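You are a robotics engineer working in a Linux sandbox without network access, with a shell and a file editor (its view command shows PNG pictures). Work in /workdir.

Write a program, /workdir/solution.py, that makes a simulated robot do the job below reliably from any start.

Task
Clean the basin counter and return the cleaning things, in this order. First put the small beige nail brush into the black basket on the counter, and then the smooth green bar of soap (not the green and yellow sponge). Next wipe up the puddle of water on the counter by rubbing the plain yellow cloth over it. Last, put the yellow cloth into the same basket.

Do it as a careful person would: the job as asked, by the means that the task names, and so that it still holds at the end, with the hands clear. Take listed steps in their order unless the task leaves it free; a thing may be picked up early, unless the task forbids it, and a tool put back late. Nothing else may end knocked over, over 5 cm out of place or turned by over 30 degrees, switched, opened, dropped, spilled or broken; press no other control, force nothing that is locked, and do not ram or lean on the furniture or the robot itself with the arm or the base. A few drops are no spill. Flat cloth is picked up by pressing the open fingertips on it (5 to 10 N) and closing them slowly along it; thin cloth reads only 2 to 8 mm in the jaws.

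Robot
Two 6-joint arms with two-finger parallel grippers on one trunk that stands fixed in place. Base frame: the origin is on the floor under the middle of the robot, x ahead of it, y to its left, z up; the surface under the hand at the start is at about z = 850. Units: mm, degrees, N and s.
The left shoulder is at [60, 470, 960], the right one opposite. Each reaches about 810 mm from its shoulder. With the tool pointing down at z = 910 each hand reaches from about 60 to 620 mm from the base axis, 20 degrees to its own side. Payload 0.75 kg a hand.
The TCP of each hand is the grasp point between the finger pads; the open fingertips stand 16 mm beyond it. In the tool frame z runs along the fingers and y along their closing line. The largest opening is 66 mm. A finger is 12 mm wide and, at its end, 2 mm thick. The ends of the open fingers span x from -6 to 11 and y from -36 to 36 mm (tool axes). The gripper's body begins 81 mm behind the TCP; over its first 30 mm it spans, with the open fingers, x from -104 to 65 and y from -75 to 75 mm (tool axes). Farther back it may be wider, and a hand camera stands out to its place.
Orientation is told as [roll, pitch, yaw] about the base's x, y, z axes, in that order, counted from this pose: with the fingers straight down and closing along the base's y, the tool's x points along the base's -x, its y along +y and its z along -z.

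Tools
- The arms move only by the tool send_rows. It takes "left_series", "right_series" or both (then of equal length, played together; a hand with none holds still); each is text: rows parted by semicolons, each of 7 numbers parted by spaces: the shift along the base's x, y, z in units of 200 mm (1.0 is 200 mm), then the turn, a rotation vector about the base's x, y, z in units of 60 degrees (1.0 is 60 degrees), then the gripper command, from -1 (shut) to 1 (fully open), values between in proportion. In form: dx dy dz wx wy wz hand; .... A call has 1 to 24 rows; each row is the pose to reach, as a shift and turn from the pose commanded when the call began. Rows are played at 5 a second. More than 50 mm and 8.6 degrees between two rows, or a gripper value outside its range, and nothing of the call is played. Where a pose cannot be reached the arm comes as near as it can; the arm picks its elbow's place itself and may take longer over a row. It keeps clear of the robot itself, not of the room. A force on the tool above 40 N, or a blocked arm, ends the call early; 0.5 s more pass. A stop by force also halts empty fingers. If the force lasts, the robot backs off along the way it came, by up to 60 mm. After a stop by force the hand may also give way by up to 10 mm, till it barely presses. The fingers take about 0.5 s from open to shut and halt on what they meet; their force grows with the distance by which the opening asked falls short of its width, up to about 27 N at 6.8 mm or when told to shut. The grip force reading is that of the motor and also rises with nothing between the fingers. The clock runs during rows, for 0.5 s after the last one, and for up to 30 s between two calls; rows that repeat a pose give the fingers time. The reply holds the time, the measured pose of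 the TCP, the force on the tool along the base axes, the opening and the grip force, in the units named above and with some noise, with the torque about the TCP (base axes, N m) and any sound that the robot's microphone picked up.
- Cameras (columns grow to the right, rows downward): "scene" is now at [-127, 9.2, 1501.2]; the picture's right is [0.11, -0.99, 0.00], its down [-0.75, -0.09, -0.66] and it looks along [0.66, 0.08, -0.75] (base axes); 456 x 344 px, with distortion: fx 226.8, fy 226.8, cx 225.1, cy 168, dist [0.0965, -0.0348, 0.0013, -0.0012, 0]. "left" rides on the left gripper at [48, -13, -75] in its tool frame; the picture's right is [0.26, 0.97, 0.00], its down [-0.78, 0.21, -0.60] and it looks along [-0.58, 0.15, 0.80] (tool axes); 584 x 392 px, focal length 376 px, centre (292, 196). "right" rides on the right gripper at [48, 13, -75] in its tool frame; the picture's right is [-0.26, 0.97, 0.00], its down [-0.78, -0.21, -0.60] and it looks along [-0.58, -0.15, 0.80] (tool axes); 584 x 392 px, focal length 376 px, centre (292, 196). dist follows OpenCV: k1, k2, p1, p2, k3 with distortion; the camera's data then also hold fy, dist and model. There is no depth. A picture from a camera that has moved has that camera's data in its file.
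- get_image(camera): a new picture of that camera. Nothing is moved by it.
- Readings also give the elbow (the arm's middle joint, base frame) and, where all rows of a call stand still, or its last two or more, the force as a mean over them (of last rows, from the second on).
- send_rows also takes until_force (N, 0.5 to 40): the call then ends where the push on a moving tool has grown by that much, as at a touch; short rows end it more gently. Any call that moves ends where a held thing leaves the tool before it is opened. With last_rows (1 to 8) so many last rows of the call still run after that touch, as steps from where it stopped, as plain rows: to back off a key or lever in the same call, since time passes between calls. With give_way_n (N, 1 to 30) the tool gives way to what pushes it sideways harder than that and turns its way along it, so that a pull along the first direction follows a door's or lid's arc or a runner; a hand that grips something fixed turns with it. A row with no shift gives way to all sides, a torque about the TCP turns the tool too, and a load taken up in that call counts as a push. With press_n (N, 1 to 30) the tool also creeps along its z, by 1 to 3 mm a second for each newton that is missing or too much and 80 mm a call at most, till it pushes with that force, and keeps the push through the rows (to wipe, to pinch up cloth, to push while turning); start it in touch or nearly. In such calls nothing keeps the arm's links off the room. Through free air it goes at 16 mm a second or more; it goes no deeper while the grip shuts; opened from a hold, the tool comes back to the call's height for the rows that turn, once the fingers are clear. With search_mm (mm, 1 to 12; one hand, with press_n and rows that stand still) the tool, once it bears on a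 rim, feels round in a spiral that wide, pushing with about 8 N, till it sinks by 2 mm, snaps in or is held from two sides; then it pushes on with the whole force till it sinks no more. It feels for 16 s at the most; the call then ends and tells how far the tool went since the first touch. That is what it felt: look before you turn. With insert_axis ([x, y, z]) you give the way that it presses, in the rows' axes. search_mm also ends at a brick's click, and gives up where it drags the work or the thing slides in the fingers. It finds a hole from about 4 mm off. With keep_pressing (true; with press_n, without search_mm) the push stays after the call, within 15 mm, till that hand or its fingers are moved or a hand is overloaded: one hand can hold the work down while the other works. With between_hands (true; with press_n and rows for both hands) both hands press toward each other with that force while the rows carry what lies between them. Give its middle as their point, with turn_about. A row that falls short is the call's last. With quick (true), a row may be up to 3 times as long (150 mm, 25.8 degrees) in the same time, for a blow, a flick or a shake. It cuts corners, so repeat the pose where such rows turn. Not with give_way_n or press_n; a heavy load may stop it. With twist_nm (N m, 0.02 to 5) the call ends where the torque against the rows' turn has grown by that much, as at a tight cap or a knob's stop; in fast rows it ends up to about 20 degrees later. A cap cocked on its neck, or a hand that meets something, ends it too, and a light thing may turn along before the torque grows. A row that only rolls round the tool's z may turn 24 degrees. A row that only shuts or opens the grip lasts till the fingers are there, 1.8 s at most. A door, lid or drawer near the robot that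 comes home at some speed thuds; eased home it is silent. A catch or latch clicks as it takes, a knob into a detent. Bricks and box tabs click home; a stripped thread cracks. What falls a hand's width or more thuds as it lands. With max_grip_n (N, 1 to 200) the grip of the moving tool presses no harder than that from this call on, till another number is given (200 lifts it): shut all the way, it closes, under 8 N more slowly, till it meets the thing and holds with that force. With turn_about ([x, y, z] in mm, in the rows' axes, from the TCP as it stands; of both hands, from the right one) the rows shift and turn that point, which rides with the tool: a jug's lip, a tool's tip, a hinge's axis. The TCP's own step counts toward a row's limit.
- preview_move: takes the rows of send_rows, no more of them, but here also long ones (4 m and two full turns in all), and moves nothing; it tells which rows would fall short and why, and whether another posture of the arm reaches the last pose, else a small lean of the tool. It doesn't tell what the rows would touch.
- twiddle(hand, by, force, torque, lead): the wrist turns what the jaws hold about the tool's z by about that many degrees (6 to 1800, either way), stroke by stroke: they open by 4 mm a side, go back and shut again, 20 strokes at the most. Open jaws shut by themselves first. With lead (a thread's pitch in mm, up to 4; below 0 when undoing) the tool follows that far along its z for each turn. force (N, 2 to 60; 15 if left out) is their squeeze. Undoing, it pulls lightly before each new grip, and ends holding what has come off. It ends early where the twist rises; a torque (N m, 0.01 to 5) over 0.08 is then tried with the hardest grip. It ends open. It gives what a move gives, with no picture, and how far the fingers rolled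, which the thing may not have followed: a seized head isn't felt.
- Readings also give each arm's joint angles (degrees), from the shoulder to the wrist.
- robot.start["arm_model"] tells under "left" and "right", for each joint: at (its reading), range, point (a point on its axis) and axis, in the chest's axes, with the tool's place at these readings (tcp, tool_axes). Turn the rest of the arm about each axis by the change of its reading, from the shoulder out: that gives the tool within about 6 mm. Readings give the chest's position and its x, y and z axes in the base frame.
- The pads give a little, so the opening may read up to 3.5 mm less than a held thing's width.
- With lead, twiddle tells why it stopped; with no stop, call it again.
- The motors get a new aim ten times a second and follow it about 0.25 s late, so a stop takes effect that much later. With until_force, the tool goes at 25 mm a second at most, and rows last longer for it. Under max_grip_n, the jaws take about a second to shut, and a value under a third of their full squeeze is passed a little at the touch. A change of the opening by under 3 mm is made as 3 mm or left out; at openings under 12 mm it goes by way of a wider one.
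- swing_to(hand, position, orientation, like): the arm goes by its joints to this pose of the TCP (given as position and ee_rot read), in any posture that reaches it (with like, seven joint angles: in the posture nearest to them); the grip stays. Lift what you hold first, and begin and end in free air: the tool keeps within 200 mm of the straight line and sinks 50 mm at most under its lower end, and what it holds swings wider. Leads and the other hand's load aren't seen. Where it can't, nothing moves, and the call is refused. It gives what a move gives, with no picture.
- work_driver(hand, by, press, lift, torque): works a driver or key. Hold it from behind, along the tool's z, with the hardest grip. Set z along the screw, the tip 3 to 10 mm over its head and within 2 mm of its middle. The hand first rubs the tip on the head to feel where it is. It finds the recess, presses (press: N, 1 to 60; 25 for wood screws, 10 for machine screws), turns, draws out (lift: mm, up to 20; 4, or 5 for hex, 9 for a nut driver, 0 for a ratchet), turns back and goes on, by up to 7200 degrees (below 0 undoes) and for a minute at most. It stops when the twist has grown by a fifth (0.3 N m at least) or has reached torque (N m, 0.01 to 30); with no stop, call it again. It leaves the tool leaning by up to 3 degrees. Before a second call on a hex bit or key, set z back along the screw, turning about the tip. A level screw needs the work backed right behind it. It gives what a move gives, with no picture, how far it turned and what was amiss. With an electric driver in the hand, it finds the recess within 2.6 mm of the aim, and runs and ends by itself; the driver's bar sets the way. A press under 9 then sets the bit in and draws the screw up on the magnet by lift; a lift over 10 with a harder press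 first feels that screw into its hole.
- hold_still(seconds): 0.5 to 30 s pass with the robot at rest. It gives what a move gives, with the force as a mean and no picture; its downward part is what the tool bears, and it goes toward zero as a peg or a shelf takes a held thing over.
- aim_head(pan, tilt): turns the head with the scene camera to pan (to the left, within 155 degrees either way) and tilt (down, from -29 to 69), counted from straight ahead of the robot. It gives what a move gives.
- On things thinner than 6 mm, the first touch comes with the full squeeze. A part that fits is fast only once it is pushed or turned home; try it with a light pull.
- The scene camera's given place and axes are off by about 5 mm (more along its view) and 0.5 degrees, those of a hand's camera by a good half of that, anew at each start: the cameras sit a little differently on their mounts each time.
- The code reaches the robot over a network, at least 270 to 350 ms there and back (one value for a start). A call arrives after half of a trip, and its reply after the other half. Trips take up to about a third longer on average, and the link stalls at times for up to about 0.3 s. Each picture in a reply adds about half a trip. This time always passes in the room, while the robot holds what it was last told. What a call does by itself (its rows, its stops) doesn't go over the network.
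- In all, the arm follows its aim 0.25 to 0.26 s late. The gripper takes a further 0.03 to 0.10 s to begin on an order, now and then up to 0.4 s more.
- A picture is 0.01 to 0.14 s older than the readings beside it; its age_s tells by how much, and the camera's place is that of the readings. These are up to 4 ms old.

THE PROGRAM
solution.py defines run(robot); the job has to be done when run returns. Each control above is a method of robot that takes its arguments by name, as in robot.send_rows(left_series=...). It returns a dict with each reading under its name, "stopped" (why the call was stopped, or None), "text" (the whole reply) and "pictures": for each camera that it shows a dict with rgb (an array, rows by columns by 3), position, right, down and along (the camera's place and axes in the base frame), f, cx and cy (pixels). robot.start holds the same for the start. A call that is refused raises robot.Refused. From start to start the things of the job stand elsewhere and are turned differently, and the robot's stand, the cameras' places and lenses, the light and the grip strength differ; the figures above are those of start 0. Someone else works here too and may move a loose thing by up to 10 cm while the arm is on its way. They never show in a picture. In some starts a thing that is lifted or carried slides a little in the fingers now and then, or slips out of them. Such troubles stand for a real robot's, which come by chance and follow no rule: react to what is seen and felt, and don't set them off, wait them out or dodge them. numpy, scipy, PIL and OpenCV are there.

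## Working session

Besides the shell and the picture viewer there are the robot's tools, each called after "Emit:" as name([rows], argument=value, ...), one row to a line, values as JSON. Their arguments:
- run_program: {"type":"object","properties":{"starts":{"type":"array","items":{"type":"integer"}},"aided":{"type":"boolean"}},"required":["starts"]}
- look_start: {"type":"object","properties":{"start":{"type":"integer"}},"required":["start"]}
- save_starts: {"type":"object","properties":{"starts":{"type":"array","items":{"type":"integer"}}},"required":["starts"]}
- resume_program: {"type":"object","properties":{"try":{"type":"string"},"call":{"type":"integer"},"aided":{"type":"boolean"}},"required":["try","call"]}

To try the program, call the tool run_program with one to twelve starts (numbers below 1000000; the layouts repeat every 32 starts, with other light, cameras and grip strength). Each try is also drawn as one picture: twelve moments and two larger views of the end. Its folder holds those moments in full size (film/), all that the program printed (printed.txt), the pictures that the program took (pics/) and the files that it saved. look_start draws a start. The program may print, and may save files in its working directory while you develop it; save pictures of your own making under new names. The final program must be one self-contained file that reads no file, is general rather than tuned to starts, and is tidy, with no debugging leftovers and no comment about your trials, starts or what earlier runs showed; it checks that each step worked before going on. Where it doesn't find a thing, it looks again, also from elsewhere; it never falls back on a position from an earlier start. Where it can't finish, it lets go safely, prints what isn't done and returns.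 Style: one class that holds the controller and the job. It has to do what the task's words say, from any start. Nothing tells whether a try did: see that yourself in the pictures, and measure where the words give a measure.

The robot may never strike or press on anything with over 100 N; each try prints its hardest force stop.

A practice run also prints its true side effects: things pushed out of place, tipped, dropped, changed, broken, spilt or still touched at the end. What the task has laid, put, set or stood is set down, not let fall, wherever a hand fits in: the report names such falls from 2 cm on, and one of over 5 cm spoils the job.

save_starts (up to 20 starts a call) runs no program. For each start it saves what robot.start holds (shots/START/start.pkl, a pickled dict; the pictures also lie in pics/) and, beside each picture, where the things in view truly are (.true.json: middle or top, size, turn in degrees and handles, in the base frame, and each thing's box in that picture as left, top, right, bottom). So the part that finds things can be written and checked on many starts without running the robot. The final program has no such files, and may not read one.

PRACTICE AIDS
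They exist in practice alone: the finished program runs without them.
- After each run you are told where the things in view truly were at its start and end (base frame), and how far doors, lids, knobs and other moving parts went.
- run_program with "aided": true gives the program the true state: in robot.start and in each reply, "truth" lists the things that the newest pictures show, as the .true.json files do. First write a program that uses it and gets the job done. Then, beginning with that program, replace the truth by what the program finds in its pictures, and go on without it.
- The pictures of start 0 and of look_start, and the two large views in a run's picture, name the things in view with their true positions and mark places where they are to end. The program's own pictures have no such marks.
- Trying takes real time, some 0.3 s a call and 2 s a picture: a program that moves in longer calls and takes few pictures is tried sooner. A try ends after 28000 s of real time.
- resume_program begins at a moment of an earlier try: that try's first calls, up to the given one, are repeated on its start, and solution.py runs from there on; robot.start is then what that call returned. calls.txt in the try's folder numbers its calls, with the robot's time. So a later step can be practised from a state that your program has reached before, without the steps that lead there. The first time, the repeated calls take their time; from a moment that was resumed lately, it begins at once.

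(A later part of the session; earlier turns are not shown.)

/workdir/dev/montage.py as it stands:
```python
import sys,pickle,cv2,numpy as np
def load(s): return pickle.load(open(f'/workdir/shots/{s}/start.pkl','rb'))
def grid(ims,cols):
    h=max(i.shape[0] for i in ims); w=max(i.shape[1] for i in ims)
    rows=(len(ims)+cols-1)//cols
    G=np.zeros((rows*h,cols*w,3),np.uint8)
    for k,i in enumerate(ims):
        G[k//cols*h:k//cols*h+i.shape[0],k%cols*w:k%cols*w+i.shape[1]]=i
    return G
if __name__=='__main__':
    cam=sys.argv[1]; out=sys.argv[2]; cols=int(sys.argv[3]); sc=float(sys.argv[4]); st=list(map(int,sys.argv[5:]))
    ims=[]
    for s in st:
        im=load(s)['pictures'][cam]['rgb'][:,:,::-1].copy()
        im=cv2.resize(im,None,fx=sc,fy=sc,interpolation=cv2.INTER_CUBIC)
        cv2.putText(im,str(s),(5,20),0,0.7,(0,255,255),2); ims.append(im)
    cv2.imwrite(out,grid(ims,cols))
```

View /workdir/dev/m1.png

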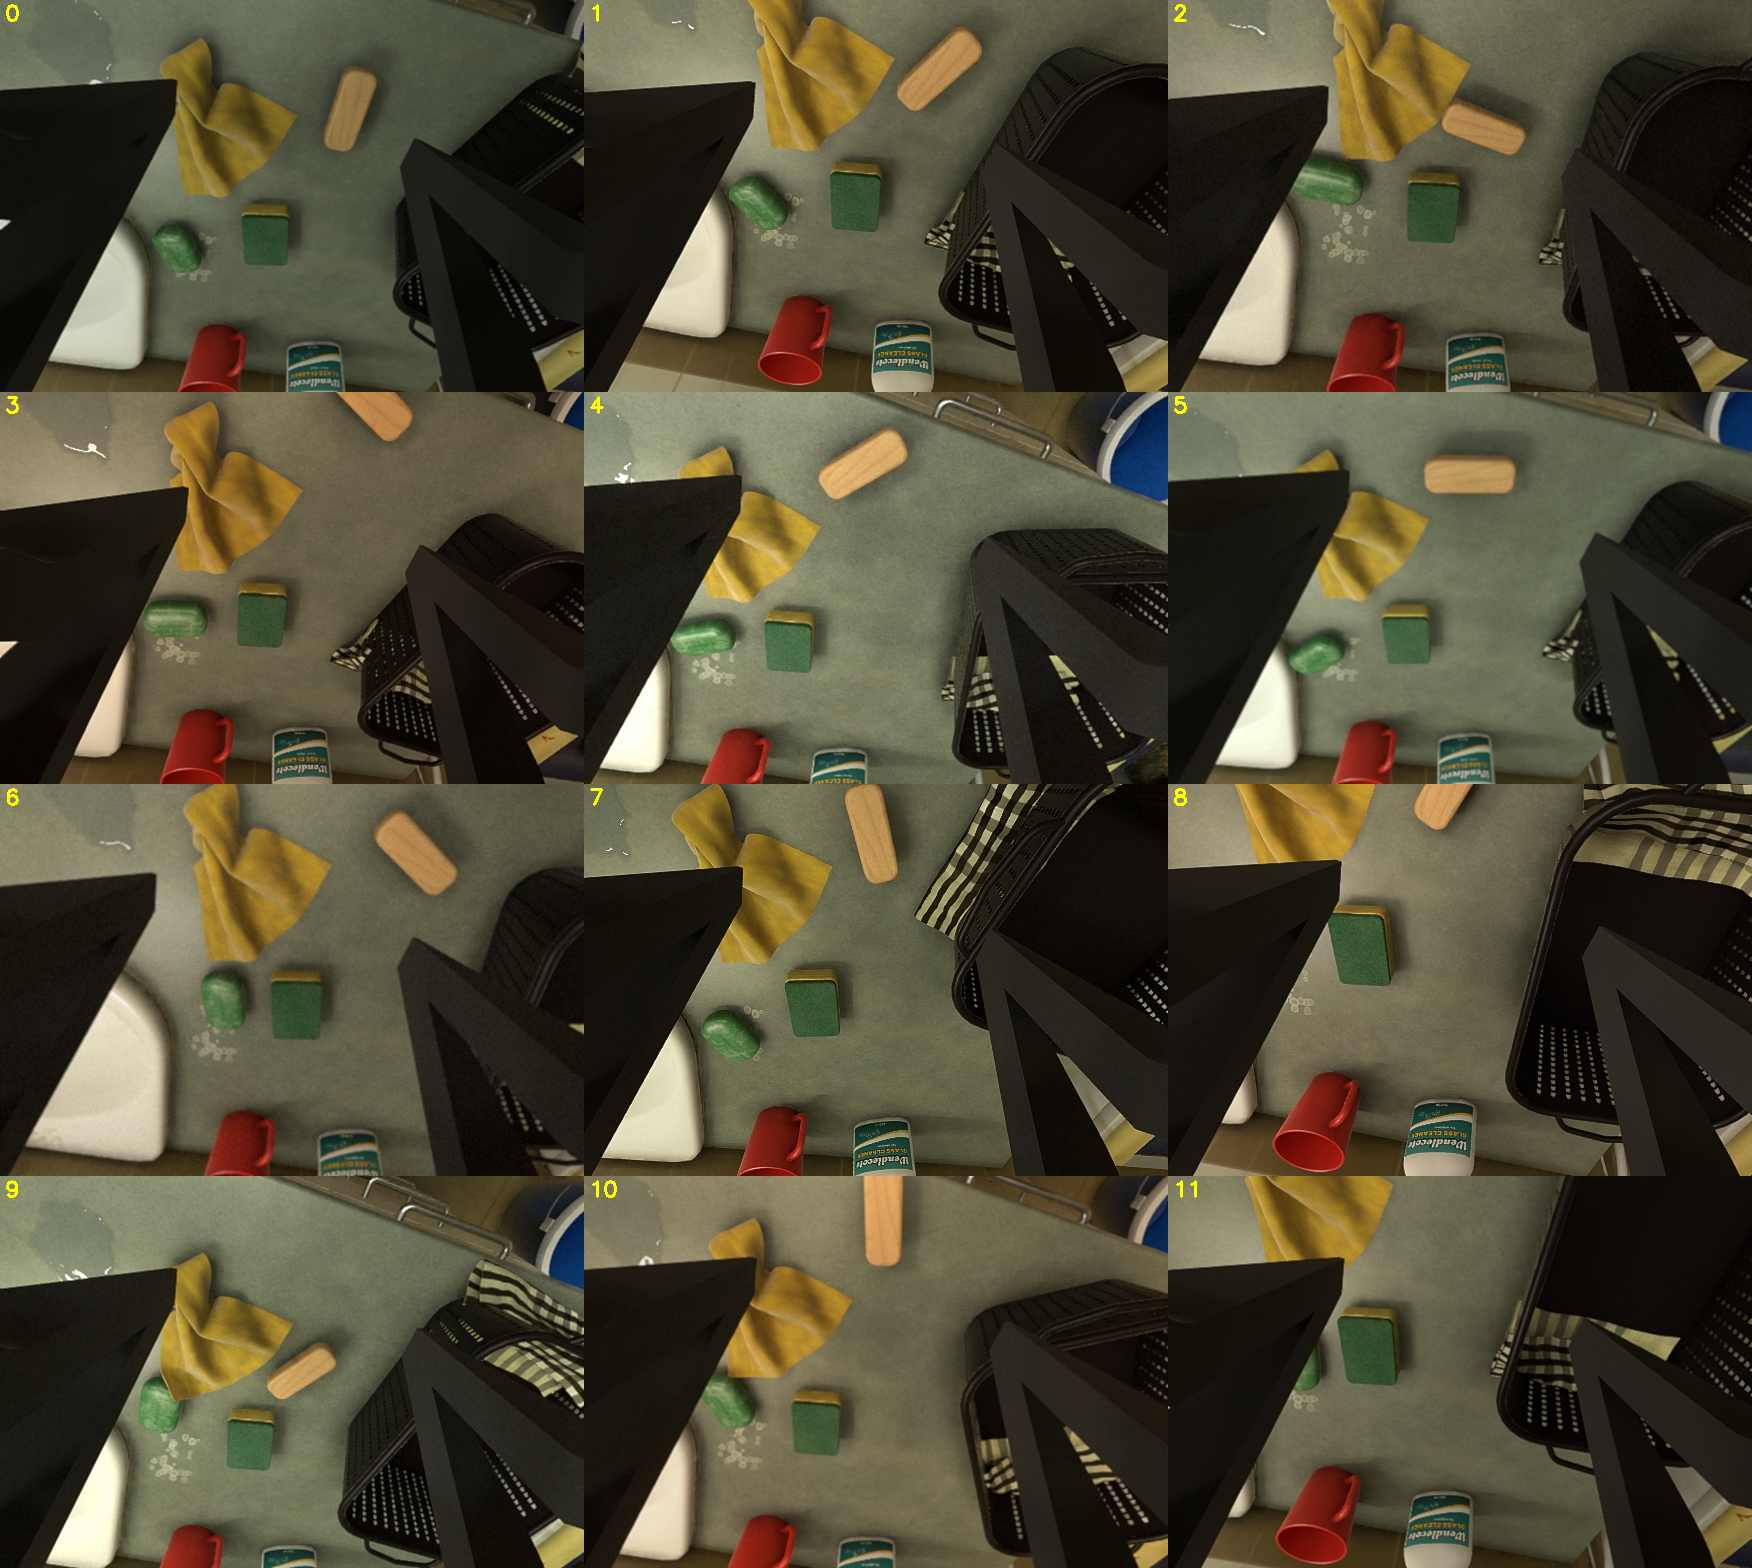

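Emit:
save_starts(starts=[20,21,22,23,24,25,26,27,28,29,30,31,32,33,34,35,36,37,38,39])

```text
shots/20: start.pkl, pics/000_scene.true.json, pics/000_right.true.json, pics/000_left.true.json
shots/21: start.pkl, pics/000_scene.true.json, pics/000_right.true.json, pics/000_left.true.json
shots/22: start.pkl, pics/000_scene.true.json, pics/000_right.true.json, pics/000_left.true.json
shots/23: start.pkl, pics/000_scene.true.json, pics/000_right.true.json, pics/000_left.true.json
shots/24: start.pkl, pics/000_scene.true.json, pics/000_right.true.json, pics/000_left.true.json
shots/25: start.pkl, pics/000_scene.true.json, pics/000_right.true.json, pics/000_left.true.json
shots/26: start.pkl, pics/000_scene.true.json, pics/000_right.true.json, pics/000_left.true.json
shots/27: start.pkl, pics/000_scene.true.json, pics/000_right.true.json, pics/000_left.true.json
shots/28: start.pkl, pics/000_scene.true.json, pics/000_right.true.json, pics/000_left.true.json
shots/29: start.pkl, pics/000_scene.true.json, pics/000_right.true.json, pics/000_left.true.json
shots/30: start.pkl, pics/000_scene.true.json, pics/000_right.true.json, pics/000_left.true.json
shots/31: start.pkl, pics/000_scene.true.json, pics/000_right.true.json, pics/000_left.true.json
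shots/32: start.pkl, pics/000_scene.true.json, pics/000_right.true.json, pics/000_left.true.json
shots/33: start.pkl, pics/000_scene.true.json, pics/000_right.true.json, pics/000_left.true.json
shots/34: start.pkl, pics/000_scene.true.json, pics/000_right.true.json, pics/000_left.true.json
shots/35: start.pkl, pics/000_scene.true.json, pics/000_right.true.json, pics/000_left.true.json
shots/36: start.pkl, pics/000_scene.true.json, pics/000_right.true.json, pics/000_left.true.json
shots/37: start.pkl, pics/000_scene.true.json, pics/000_right.true.json, pics/000_left.true.json
shots/38: start.pkl, pics/000_scene.true.json, pics/000_right.true.json, pics/000_left.true.json
shots/39: start.pkl, pics/000_scene.true.json, pics/000_right.true.json, pics/000_left.true.json
```

```bash
cd /workdir; python3 - <<'E'
import json,pickle,numpy as np
for s in range(40):
    st=pickle.load(open(f'/workdir/shots/{s}/start.pkl','rb'))
    T={}
    for c in ['scene','left','right']:
        for t in json.load(open(f'/workdir/shots/{s}/pics/000_{c}.true.json'))['things']: T[t['name']]=t
    f=lambda n:(T[n]['centre'][:2],T[n].get('yaw'))
    p=st['pictures']['scene']
    print(s,'brush',f('nail brush'),'soap',f('bar of soap'),'cloth',T['yellow duster']['centre'][:2],'basket',f('cleaning basket'),'f',p['f'],p['position'],p['rgb'].shape, st['pictures']['left']['f'], [n for n in T if n not in('nail brush','bar of soap','yellow duster','cleaning basket','sponge')])
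E
python3 dev/montage.py scene dev/m2.png 4 1 20 21 22 23 24 25 26 27 28 29 30 31
```

```text
0 brush ([363.0, 419.0], -179.0) soap ([643.0, 248.0], -154.0) cloth [417.0, 268.0] basket ([423.0, 671.0], -20.0) f 226.8 [-127.     9.2 1501.2] (344, 456, 3) 376.0 []
1 brush ([335.0, 462.0], 151.0) soap ([584.0, 293.0], -134.0) cloth [367.0, 318.0] basket ([418.0, 663.0], 177.0) f 213.8 [-133.1    8.  1492.9] (344, 456, 3) 376.0 []
2 brush ([397.0, 395.0], -96.0) soap ([526.0, 235.0], -90.0) cloth [367.0, 267.0] basket ([396.0, 630.0], -168.0) f 204.5 [-136.     8.1 1489.8] (344, 456, 3) 376.0 []
3 brush ([277.0, 393.0], 67.0) soap ([620.0, 258.0], 105.0) cloth [417.0, 268.0] basket ([498.0, 652.0], 169.0) f 215.3 [-120.4    8.1 1512.4] (344, 456, 3) 376.0 []
4 brush ([348.0, 441.0], 139.0) soap ([661.0, 302.0], -59.0) cloth [467.0, 318.0] basket ([485.0, 740.0], -160.0) f 177.3 [-135.5    9.5 1490.3] (344, 456, 3) 376.0 []
5 brush ([369.0, 449.0], 102.0) soap ([701.0, 291.0], -43.0) cloth [467.0, 318.0] basket ([470.0, 763.0], 177.0) f 197.4 [-118.5   13.2 1518. ] (344, 456, 3) 376.0 []
6 brush ([308.0, 444.0], -119.0) soap ([545.0, 275.0], -167.0) cloth [367.0, 268.0] basket ([416.0, 690.0], -167.0) f 224.6 [-124.6    8.6 1504.9] (344, 456, 3) 376.0 []
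7 brush ([345.0, 453.0], -154.0) soap ([662.0, 310.0], 39.0) cloth [417.0, 318.0] basket ([376.0, 717.0], 77.0) f 189.0 [-125.6   11.8 1503.9] (344, 456, 3) 376.0 ['checked cloth']
8 brush ([326.0, 441.0], 158.0) soap ([582.0, 230.0], -11.0) cloth [367.0, 268.0] basket ([445.0, 672.0], 6.0) f 210.1 [-119.3    9.5 1515.1] (344, 456, 3) 376.0 ['checked cloth']
9 brush ([485.0, 398.0], 147.0) soap ([606.0, 237.0], -180.0) cloth [466.0, 268.0] basket ([480.0, 618.0], -7.0) f 230.8 [-127.1    5.2 1500.5] (344, 456, 3) 376.0 []
10 brush ([286.0, 375.0], 18.0) soap ([578.0, 245.0], -147.0) cloth [416.0, 269.0] basket ([432.0, 657.0], -148.0) f 177.2 [-137.5    8.9 1488.2] (344, 456, 3) 376.0 []
11 brush ([268.0, 398.0], -94.0) soap ([578.0, 279.0], 5.0) cloth [367.0, 268.0] basket ([349.0, 631.0], -176.0) f 199.5 [-121.9    7.9 1509.4] (344, 456, 3) 376.0 ['checked cloth']
12 brush ([389.0, 397.0], 175.0) soap ([622.0, 198.0], -47.0) cloth [417.0, 218.0] basket ([494.0, 624.0], 176.0) f 175.7 [-1.2020e+02  1.4000e+00  1.5119e+03] (344, 456, 3) 376.0 []
13 brush ([510.0, 392.0], -22.0) soap ([683.0, 208.0], 16.0) cloth [467.0, 218.0] basket ([453.0, 596.0], 172.0) f 178.3 [-116.9    3.2 1519.7] (344, 456, 3) 376.0 []
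14 brush ([465.0, 429.0], 95.0) soap ([597.0, 243.0], -129.0) cloth [417.0, 268.0] basket ([465.0, 713.0], 173.0) f 203.2 [-118.3    7.5 1516.8] (344, 456, 3) 376.0 []
15 brush ([239.0, 493.0], 160.0) soap ([634.0, 359.0], 96.0) cloth [367.0, 318.0] basket ([443.0, 671.0], 89.0) f 205.9 [-131.6    8.8 1494.8] (344, 456, 3) 376.0 ['checked cloth']
16 brush ([420.0, 554.0], -104.0) soap ([672.0, 289.0], -172.0) cloth [417.0, 318.0] basket ([490.0, 763.0], -176.0) f 215.3 [-118.6   11.3 1517. ] (344, 456, 3) 376.0 []
17 brush ([260.0, 349.0], 37.0) soap ([576.0, 193.0], 79.0) cloth [367.0, 218.0] basket ([400.0, 619.0], 164.0) f 195.7 [-129.3    6.4 1497.5] (344, 456, 3) 376.0 []
18 brush ([321.0, 393.0], -35.0) soap ([606.0, 234.0], -60.0) cloth [417.0, 268.0] basket ([412.0, 656.0], -87.0) f 176.7 [-118.6    6.4 1516. ] (344, 456, 3) 376.0 []
19 brush ([359.0, 392.0], -50.0) soap ([582.0, 243.0], 51.0) cloth [417.0, 267.0] basket ([401.0, 641.0], 162.0) f 204.2 [-127.3    7.7 1500.6] (344, 456, 3) 376.0 []
20 brush ([390.0, 469.0], 2.0) soap ([592.0, 260.0], 143.0) cloth [367.0, 268.0] basket ([396.0, 659.0], -177.0) f 232.1 [-127.8    8.3 1499.8] (344, 456, 3) 376.0 []
21 brush ([455.0, 464.0], -10.0) soap ([627.0, 305.0], 40.0) cloth [417.0, 318.0] basket ([492.0, 709.0], -152.0) f 202.3 [-118.1    9.1 1517.6] (344, 456, 3) 376.0 []
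22 brush ([375.0, 427.0], 14.0) soap ([522.0, 232.0], -95.0) cloth [367.0, 270.0] basket ([449.0, 692.0], -21.0) f 229.1 [-126.6    9.6 1501.8] (344, 456, 3) 376.0 []
23 brush ([428.0, 347.0], -8.0) soap ([576.0, 203.0], 105.0) cloth [417.0, 218.0] basket ([402.0, 659.0], -178.0) f 179.7 [-119.8    6.7 1513.5] (344, 456, 3) 376.0 []
24 brush ([476.0, 348.0], 151.0) soap ([614.0, 203.0], 56.0) cloth [466.0, 220.0] basket ([439.0, 546.0], -177.0) f 200.7 [-117.6    5.8 1518.3] (344, 456, 3) 376.0 []
25 brush ([324.0, 413.0], -80.0) soap ([627.0, 250.0], -80.0) cloth [367.0, 268.0] basket ([438.0, 676.0], 88.0) f 216.9 [-132.1    6.9 1494. ] (344, 456, 3) 376.0 ['checked cloth']
26 brush ([460.0, 431.0], 145.0) soap ([632.0, 234.0], -120.0) cloth [417.0, 268.0] basket ([403.0, 665.0], -179.0) f 225.9 [-120.8   10.6 1512.3] (344, 456, 3) 376.0 ['checked cloth']
27 brush ([315.0, 417.0], -166.0) soap ([611.0, 248.0], 117.0) cloth [367.0, 268.0] basket ([436.0, 662.0], -156.0) f 180.1 [-125.5    7.  1503.2] (344, 456, 3) 376.0 []
28 brush ([417.0, 392.0], 82.0) soap ([596.0, 277.0], 171.0) cloth [416.0, 268.0] basket ([426.0, 639.0], 179.0) f 211.7 [-122.9    9.3 1508. ] (344, 456, 3) 376.0 []
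29 brush ([421.0, 413.0], 169.0) soap ([628.0, 232.0], 11.0) cloth [417.0, 268.0] basket ([442.0, 618.0], 0.0) f 203.0 [-130.4    6.1 1496.1] (344, 456, 3) 376.0 ['checked cloth']
30 brush ([306.0, 390.0], 134.0) soap ([679.0, 267.0], -13.0) cloth [417.0, 268.0] basket ([493.0, 641.0], 162.0) f 194.6 [-133.5    6.2 1492.3] (344, 456, 3) 376.0 []
31 brush ([236.0, 422.0], 76.0) soap ([552.0, 261.0], 56.0) cloth [367.0, 268.0] basket ([449.0, 683.0], -24.0) f 177.8 [-120.2    7.9 1512.8] (344, 456, 3) 376.0 ['checked cloth']
32 brush ([363.0, 419.0], -179.0) soap ([643.0, 248.0], -154.0) cloth [417.0, 268.0] basket ([423.0, 671.0], -20.0) f 184.1 [-123.2   10.2 1507.5] (344, 456, 3) 376.0 []
33 brush ([335.0, 462.0], 151.0) soap ([584.0, 293.0], -134.0) cloth [367.0, 318.0] basket ([418.0, 663.0], 177.0) f 199.8 [-132.1   10.1 1494.5] (344, 456, 3) 376.0 []
34 brush ([397.0, 395.0], -96.0) soap ([526.0, 235.0], -90.0) cloth [367.0, 267.0] basket ([396.0, 630.0], -168.0) f 181.7 [-131.2    5.7 1495. ] (344, 456, 3) 376.0 []
35 brush ([277.0, 393.0], 67.0) soap ([620.0, 258.0], 105.0) cloth [417.0, 268.0] basket ([498.0, 652.0], 169.0) f 230.9 [-120.6    6.8 1512. ] (344, 456, 3) 376.0 []
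36 brush ([348.0, 441.0], 139.0) soap ([661.0, 302.0], -59.0) cloth [467.0, 318.0] basket ([485.0, 740.0], -160.0) f 176.5 [-131.4    9.9 1495.4] (344, 456, 3) 376.0 []
37 brush ([369.0, 449.0], 102.0) soap ([701.0, 291.0], -43.0) cloth [467.0, 318.0] basket ([470.0, 763.0], 177.0) f 181.4 [-116.1   15.9 1525.5] (344, 456, 3) 376.0 []
38 brush ([308.0, 444.0], -119.0) soap ([545.0, 275.0], -167.0) cloth [367.0, 268.0] basket ([416.0, 690.0], -167.0) f 209.1 [-135.     9.2 1490.9] (344, 456, 3) 376.0 []
39 brush ([345.0, 453.0], -154.0) soap ([662.0, 310.0], 39.0) cloth [417.0, 318.0] basket ([376.0, 717.0], 77.0) f 183.5 [-126.4   15.  1503.4] (344, 456, 3) 376.0 ['checked cloth']
```

View /workdir/dev/m2.png

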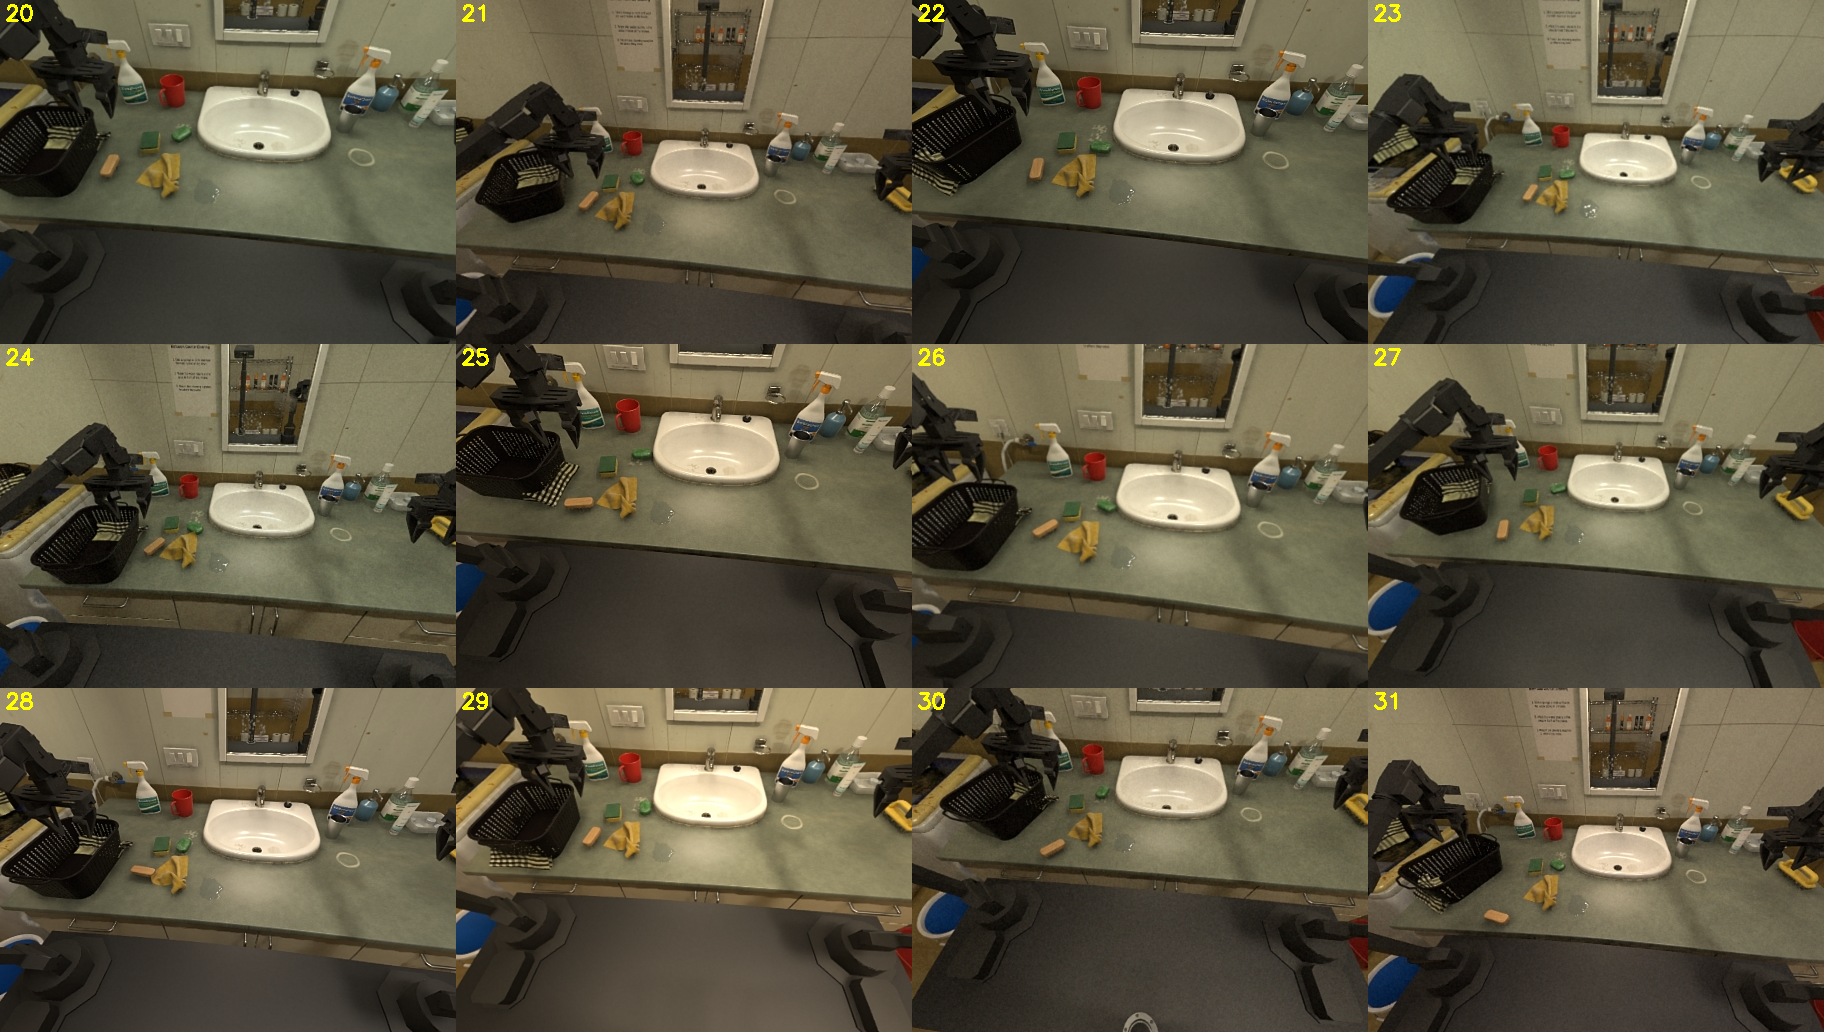

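```bash
cd /workdir; cat > dev/probe_base.py <<'E'
import numpy as np, pickle, time
from scipy.spatial.transform import Rotation as Rot
R0=np.diag([-1.,1,-1])
def rot(rpy): return Rot.from_euler('xyz',rpy,degrees=True).as_matrix()@R0
class P:
    def __init__(s,robot):
        s.r=robot; s.last=robot.start; s.log=[('start',robot.start)]; s.g={'left':1.,'right':1.}
    def keep(s,tag,rep):
        s.log.append((tag,rep))
        if 'left_position' in rep: s.last=rep
        return rep
    def pos(s,h='left'): return np.array(s.last[h+'_position'])
    def R(s,h='left'): return rot(s.last[h+'_ee_rot'])
    def show(s,tag,h='left'):
        l=s.last
        print(tag,l['clock'],l[h+'_position'],l[h+'_ee_rot'],'F',l[h+'_wrist_force'],'w',l[h+'_gripper_width'],l[h+'_finger_force'],l[h+'_joint angles'],l['stopped'],list(l.get('pictures',{})))
    def move(s,p,R=None,h='left',step=30,astep=7,hold=1,tag='move',**kw):
        d=np.array(p,float)-s.pos(h)
        w=np.zeros(3) if R is None else Rot.from_matrix(R@s.R(h).T).as_rotvec(degrees=True)
        return s.shift(d,w,h,step,astep,hold,tag,**kw)
    def shift(s,d,w=(0,0,0),h='left',step=30,astep=7,hold=1,tag='shift',**kw):
        d=np.array(d,float); w=np.array(w,float)
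        n=int(max(1,np.ceil(np.linalg.norm(d)/step),np.ceil(np.linalg.norm(w)/astep)))
        n=min(n,24-hold)
        rows=[np.r_[d*min(k,n)/n/200,w*min(k,n)/n/60,s.g[h]] for k in range(1,n+1+hold)]
        txt=';'.join(' '.join('%.5f'%v for v in r) for r in rows)
        rep=s.keep(tag,s.r.send_rows(**{h+'_series':txt},**kw)); s.show(tag,h); return rep
    def img(s,c,tag=None): return s.keep(tag or 'img '+c,s.r.get_image(camera=c))
    def save(s): pickle.dump(s.log,open('log.pkl','wb'))
E
cat dev/probe_base.py > solution.py; cat >> solution.py <<'E'
def run(robot):
    p=P(robot)
    try:
        print(robot.start.get('truth'))
        r=p.move([400,130,1100],rot([0,0,0])); print(r['text']); print(r.keys())
        r=p.img('left'); print(r['text']); print(r.keys())
        p.move([400,130,1100],rot([0,0,0]))
        p.img('scene')
        p.move([330,130,1000],rot([0,0,0])); p.img('left')
        p.move([420,130,1050],rot([0,30,0])); p.img('left'); p.img('scene')
        p.move([350,400,1150],rot([0,20,0])); p.img('left')
        p.move([400,660,1200],rot([0,30,0])); p.img('left')
        r=p.keep('head',robot.aim_head(pan=40,tilt=40)); print(r['text'],list(r['pictures'])); p.img('scene')
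        p.move([400,660,1100],rot([0,0,0])); p.img('left'); p.img('scene')
        p.move([300,300,1150],rot([0,0,0]));
        p.img('scene')
        p.move([300,300,1150],rot([0,0,90]));
        p.img('scene')
        p.g['left']=-1; p.shift([0,0,0],hold=3); p.img('left')
        p.g['left']=0; p.shift([0,0,0],hold=3); p.img('left')
        r=robot.preview_move(left_series='2 0 -1.4 0 0 0 1'); print(r)
    finally: p.save()
E
```

```text
(no output)
```

Emit:
run_program(starts=[0], aided=true)

```text
start 0: the program ran to its end; ended at 36 s after 27 calls; force stops 0; side effects: none; picture: runs/003_start0/film.png
truly, at the start (base frame, mm): nail brush middle [363.0, 419.0, 867.0], turned -179.0 degrees; bar of soap middle [643.0, 248.0, 865.0], turned -154.0 degrees; yellow duster middle [417.0, 268.0, 865.0], its own corners [[361.0, 261.0, 851.0], [428.0, 270.0, 851.0], [545.0, 247.0, 852.0], [392.0, 368.0, 852.0]], 42% lying open; cleaning basket middle [423.0, 671.0, 923.0], turned -20.0 degrees
truly, at the end (base frame, mm): nail brush middle [363.0, 419.0, 867.0], turned -179.0 degrees; bar of soap middle [643.0, 248.0, 865.0], turned -154.0 degrees; yellow duster middle [417.0, 268.0, 865.0], its own corners [[361.0, 261.0, 851.0], [428.0, 270.0, 851.0], [545.0, 247.0, 852.0], [392.0, 368.0, 852.0]], 42% lying open; cleaning basket middle [423.0, 671.0, 923.0], turned -20.0 degrees; sponge middle [580.0, 370.0, 866.0]
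0.8, 4.9, 0.0, 69.8, 5.3, 125.5, 13.0]
left_elbow: [144.0, 453.9, 1254.0]
right_position: [300.3, -469.7, 1158.5]
right_ee_rot: [0.2, 0.4, 0.0]
right_wrist_force: [0.1, -0.4, -0.7]
right_ft_torque: [-0.05, -0.11, -0.01]
right_gripper_width: 66.0
right_finger_force: 0.1
right_joint angles: [-0.1, -19.3, 0.0, 90.7, 0.2, 109.0, 0.0]
right_elbow: [16.9, -470.0, 1263.2]
chest position: [-0.1, 0.2, 960.1]
chest axes: [[1.0, 0.0, 0.0], [0.0, 1.0, 0.0], [0.0, 0.0, 1.0]]
head pan, tilt: [39.9, 40.1] []
move 20.8 [391.7, 659.6, 1101.3] [-0.8, -0.3, 0.1] F [-13.3, -8.6, -9.1] w 66.0 0.0 [-30.2, 5.2, 0.0, 75.7, 0.8, 99.3, -30.0] None []
move 25.7 [303.9, 303.4, 1152.6] [0.6, -0.8, 0.0] F [-10.0, 8.6, -13.9] w 66.0 0.0 [35.0, -9.9, 0.0, 83.1, -1.0, 106.5, 34.6] None []
move 29.9 [298.8, 298.8, 1151.9] [0.1, -0.8, 89.8] F [1.8, -1.5, 5.2] w 66.0 0.1 [36.0, -9.7, 0.0, 83.0, -0.6, 107.2, 125.6] None []
shift 32.4 [298.6, 298.7, 1151.5] [0.2, -0.8, 89.8] F [4.0, -2.4, 5.0] w 0.0 21.4 [36.0, -9.7, 0.0, 83.1, -0.5, 107.1, 125.6] None []
shift 35.2 [298.5, 298.4, 1151.3] [0.3, -0.7, 89.8] F [1.1, -2.3, 3.9] w 33.0 0.0 [36.0, -9.7, 0.0, 83.2, -0.3, 107.1, 125.6] None []
{'stopped': None, 'text': 'left hand would fall short: row 1 (row 1: the arm is stretched; short by 100.0 mm and 0.0 degrees; no clear posture reaches the last pose from here)', 'left hand would fall short': 'row 1 (row 1: the arm is stretched; short by 100.0 mm and 0.0 degrees; no clear posture reaches the last pose from here)', 'truth': [{'name': 'nail brush', 'centre': [363.0, 419.0, 867.0], 'size': [95.0, 36.0, 34.0], 'yaw': -179.0, 'tilt': 0, 'foot_top_z': [850.0, 884.0]}, {'name': 'bar of soap', 'centre': [643.0, 248.0, 865.0], 'size': [87.0, 57.0, 30.0], 'yaw': -154.0, 'tilt': 0, 'foot_top_z': [850.0, 880.0]}, {'name':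 'yellow duster', 'centre': [417.0, 268.0, 865.0], 'corners': [[478.0, 338.0, 851.0], [392.0, 368.0, 852.0], [357.0, 217.0, 869.0], [545.0, 247.0, 852.0]], 'top_z': 899.0, 'own_corners': [[361.0, 261.0, 851.0], [428.0, 270.0, 851.0], [545.0, 247.0, 852.0], [392.0, 368.0, 852.0]], 'lies_open': 0.42}, {'name': 'cleaning basket', 'centre': [423.0, 671.0, 923.0], 'size': [383.0, 262.0, 146.0], 'yaw': -20.0, 'tilt': 0, 'foot_top_z': [850.0, 996.0], 'handles': [[249.0, 736.0, 992.0], [597.0, 606.0, 992.0]]}, {'name': 'sponge', 'centre': [580.0, 370.0, 866.0], 'corners': [[618.0, 409.0, 853.0], [530.0, 390.0, 853.0], [542.0, 331.0, 853.0], [630.0, 350.0, 879.0]], 'top_z': 882.0}], 'pictures': {}}
```

```bash
cd /workdir; ls runs/003_start0 runs/003_start0/pics; cat runs/003_start0/calls.txt | cut -c1-150 | head -30; grep -E '^(move|shift)' runs/003_start0/printed.txt; sed -n 2,24p runs/003_start0/printed.txt | cut -c1-300
python3 - <<'E'
import pickle,sys,cv2
sys.path.insert(0,'dev')
from montage import grid
L=pickle.load(open('runs/003_start0/log.pkl','rb'))
ims=[]
for t,r in L[1:]:
    for c,p in r['pictures'].items():
        im=p['rgb'][:,:,::-1].copy()
        if c=='scene': im=cv2.resize(im,(520,392))
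        ims.append(im)
cv2.imwrite('dev/m1.png',grid(ims,3))
print(L[2][1]['text'], L[2][1].keys())
E
```

```text
runs/003_start0:
calls.txt
film
film.png
log.pkl
pics
printed.txt
solution.py

runs/003_start0/pics:
000_left.json
000_left.png
000_right.json
000_right.png
000_scene.json
000_scene.png
002_left.json
002_left.png
004_scene.json
004_scene.png
006_left.json
006_left.png
008_left.json
008_left.png
009_scene.json
009_scene.png
011_left.json
011_left.png
013_left.json
013_left.png
016_scene.json
016_scene.png
018_left.json
018_left.png
019_scene.json
019_scene.png
021_scene.json
021_scene.png
023_scene.json
023_scene.png
025_left.json
025_left.png
027_left.json
027_left.png
1 2.7 s send_rows
2 3.0 s get_image
3 4.5 s send_rows
4 4.8 s get_image
5 7.1 s send_rows
6 7.4 s get_image
7 9.4 s send_rows
8 9.8 s get_image
9 10.3 s get_image
10 13.5 s send_rows
11 13.9 s get_image
12 15.2 s send_rows
13 15.5 s get_image
14 17.4 s aim_head
15 17.8 s get_image
16 20.8 s send_rows
17 21.2 s get_image
18 21.7 s get_image
19 25.7 s send_rows
20 26.1 s get_image
21 29.9 s send_rows
22 30.2 s get_image
23 32.4 s send_rows
24 32.8 s get_image
25 35.2 s send_rows
26 35.6 s get_image
27 36.1 s preview_move
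move 2.7 [398.9, 132.8, 1094.7] [0.3, 0.2, -0.1] F [-19.8, 19.6, -17.1] w 66.0 0.0 [44.9, 28.8, 0.0, 41.7, 0.0, 109.9, 44.7] None []
move 4.5 [400.8, 128.8, 1099.0] [0.0, -0.2, -0.2] F [-20.6, 21.6, -17.4] w 66.0 0.0 [45.1, 30.2, 0.0, 38.4, -0.1, 111.3, 44.8] None []
move 7.1 [330.6, 129.0, 991.0] [1.2, 1.0, 0.1] F [13.5, -16.6, 3.6] w 66.0 0.1 [51.5, 16.7, 0.0, 80.8, 0.1, 84.1, 51.5] None []
move 9.4 [399.8, 130.8, 1049.2] [-1.0, 23.0, 0.5] F [-23.8, 17.3, -12.0] w 66.0 0.2 [38.7, 44.7, 0.0, 25.5, 18.8, 125.9, 48.4] None []
move 13.5 [357.6, 397.6, 1145.9] [-0.6, 20.7, -0.2] F [17.8, -4.4, 9.9] w 66.0 0.2 [10.8, 5.0, 0.0, 69.6, 5.4, 125.5, 13.0] None []
move 15.2 [357.3, 397.8, 1145.8] [-0.6, 20.7, -0.2] F [16.6, -4.8, 8.6] w 66.0 0.0 [10.8, 5.0, 0.0, 69.7, 5.3, 125.5, 13.0] None []
move 20.8 [391.7, 659.6, 1101.3] [-0.8, -0.3, 0.1] F [-13.3, -8.6, -9.1] w 66.0 0.0 [-30.2, 5.2, 0.0, 75.7, 0.8, 99.3, -30.0] None []
move 25.7 [303.9, 303.4, 1152.6] [0.6, -0.8, 0.0] F [-10.0, 8.6, -13.9] w 66.0 0.0 [35.0, -9.9, 0.0, 83.1, -1.0, 106.5, 34.6] None []
move 29.9 [298.8, 298.8, 1151.9] [0.1, -0.8, 89.8] F [1.8, -1.5, 5.2] w 66.0 0.1 [36.0, -9.7, 0.0, 83.0, -0.6, 107.2, 125.6] None []
shift 32.4 [298.6, 298.7, 1151.5] [0.2, -0.8, 89.8] F [4.0, -2.4, 5.0] w 0.0 21.4 [36.0, -9.7, 0.0, 83.1, -0.5, 107.1, 125.6] None []
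shift 35.2 [298.5, 298.4, 1151.3] [0.3, -0.7, 89.8] F [1.1, -2.3, 3.9] w 33.0 0.0 [36.0, -9.7, 0.0, 83.2, -0.3, 107.1, 125.6] None []
move 2.7 [398.9, 132.8, 1094.7] [0.3, 0.2, -0.1] F [-19.8, 19.6, -17.1] w 66.0 0.0 [44.9, 28.8, 0.0, 41.7, 0.0, 109.9, 44.7] None []
clock: 2.7
left_position: [398.9, 132.8, 1094.7]
left_ee_rot: [0.3, 0.2, -0.1]
left_wrist_force: [-19.8, 19.6, -17.1]
left_ft_torque: [-0.34, -0.25, -0.07]
left_gripper_width: 66.0
left_finger_force: 0.0
left_joint angles: [44.9, 28.8, 0.0, 41.7, 0.0, 109.9, 44.7]
left_elbow: [199.0, 330.8, 1194.1]
right_position: [300.5, -469.7, 1158.5]
right_ee_rot: [0.1, 0.3, 0.0]
right_wrist_force: [-0.6, 0.7, -1.6]
right_ft_torque: [-0.04, -0.25, -0.03]
right_gripper_width: 66.0
right_finger_force: 0.0
right_joint angles: [0.0, -19.3, 0.0, 90.7, 0.1, 108.9, 0.0]
right_elbow: [16.9, -470.0, 1263.2]
left joints allow a turn about the tool's z of: [220.0, -130.0]
chest position: [-0.1, 0.2, 960.1]
chest axes: [[1.0, 0.0, 0.0], [0.0, 1.0, 0.0], [0.0, 0.0, 1.0]]
head pan, tilt: [6.6, 48.7]
dict_keys(['stopped', 'text', 'clock', 'left_position', 'left_ee_rot', 'left_wrist_force', 'left_ft_torque', 'left_gripper_width', 'left_finger_force', 'left_joint angles', 'left_elbow', 'right_position', 'right_ee_rot', 'right_wrist_force', 'right_ft_torque', 'right_gripper_width', 'right_finger_fo
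taken dict_keys(['stopped', 'text', 'taken', 'truth', 'pictures'])
```

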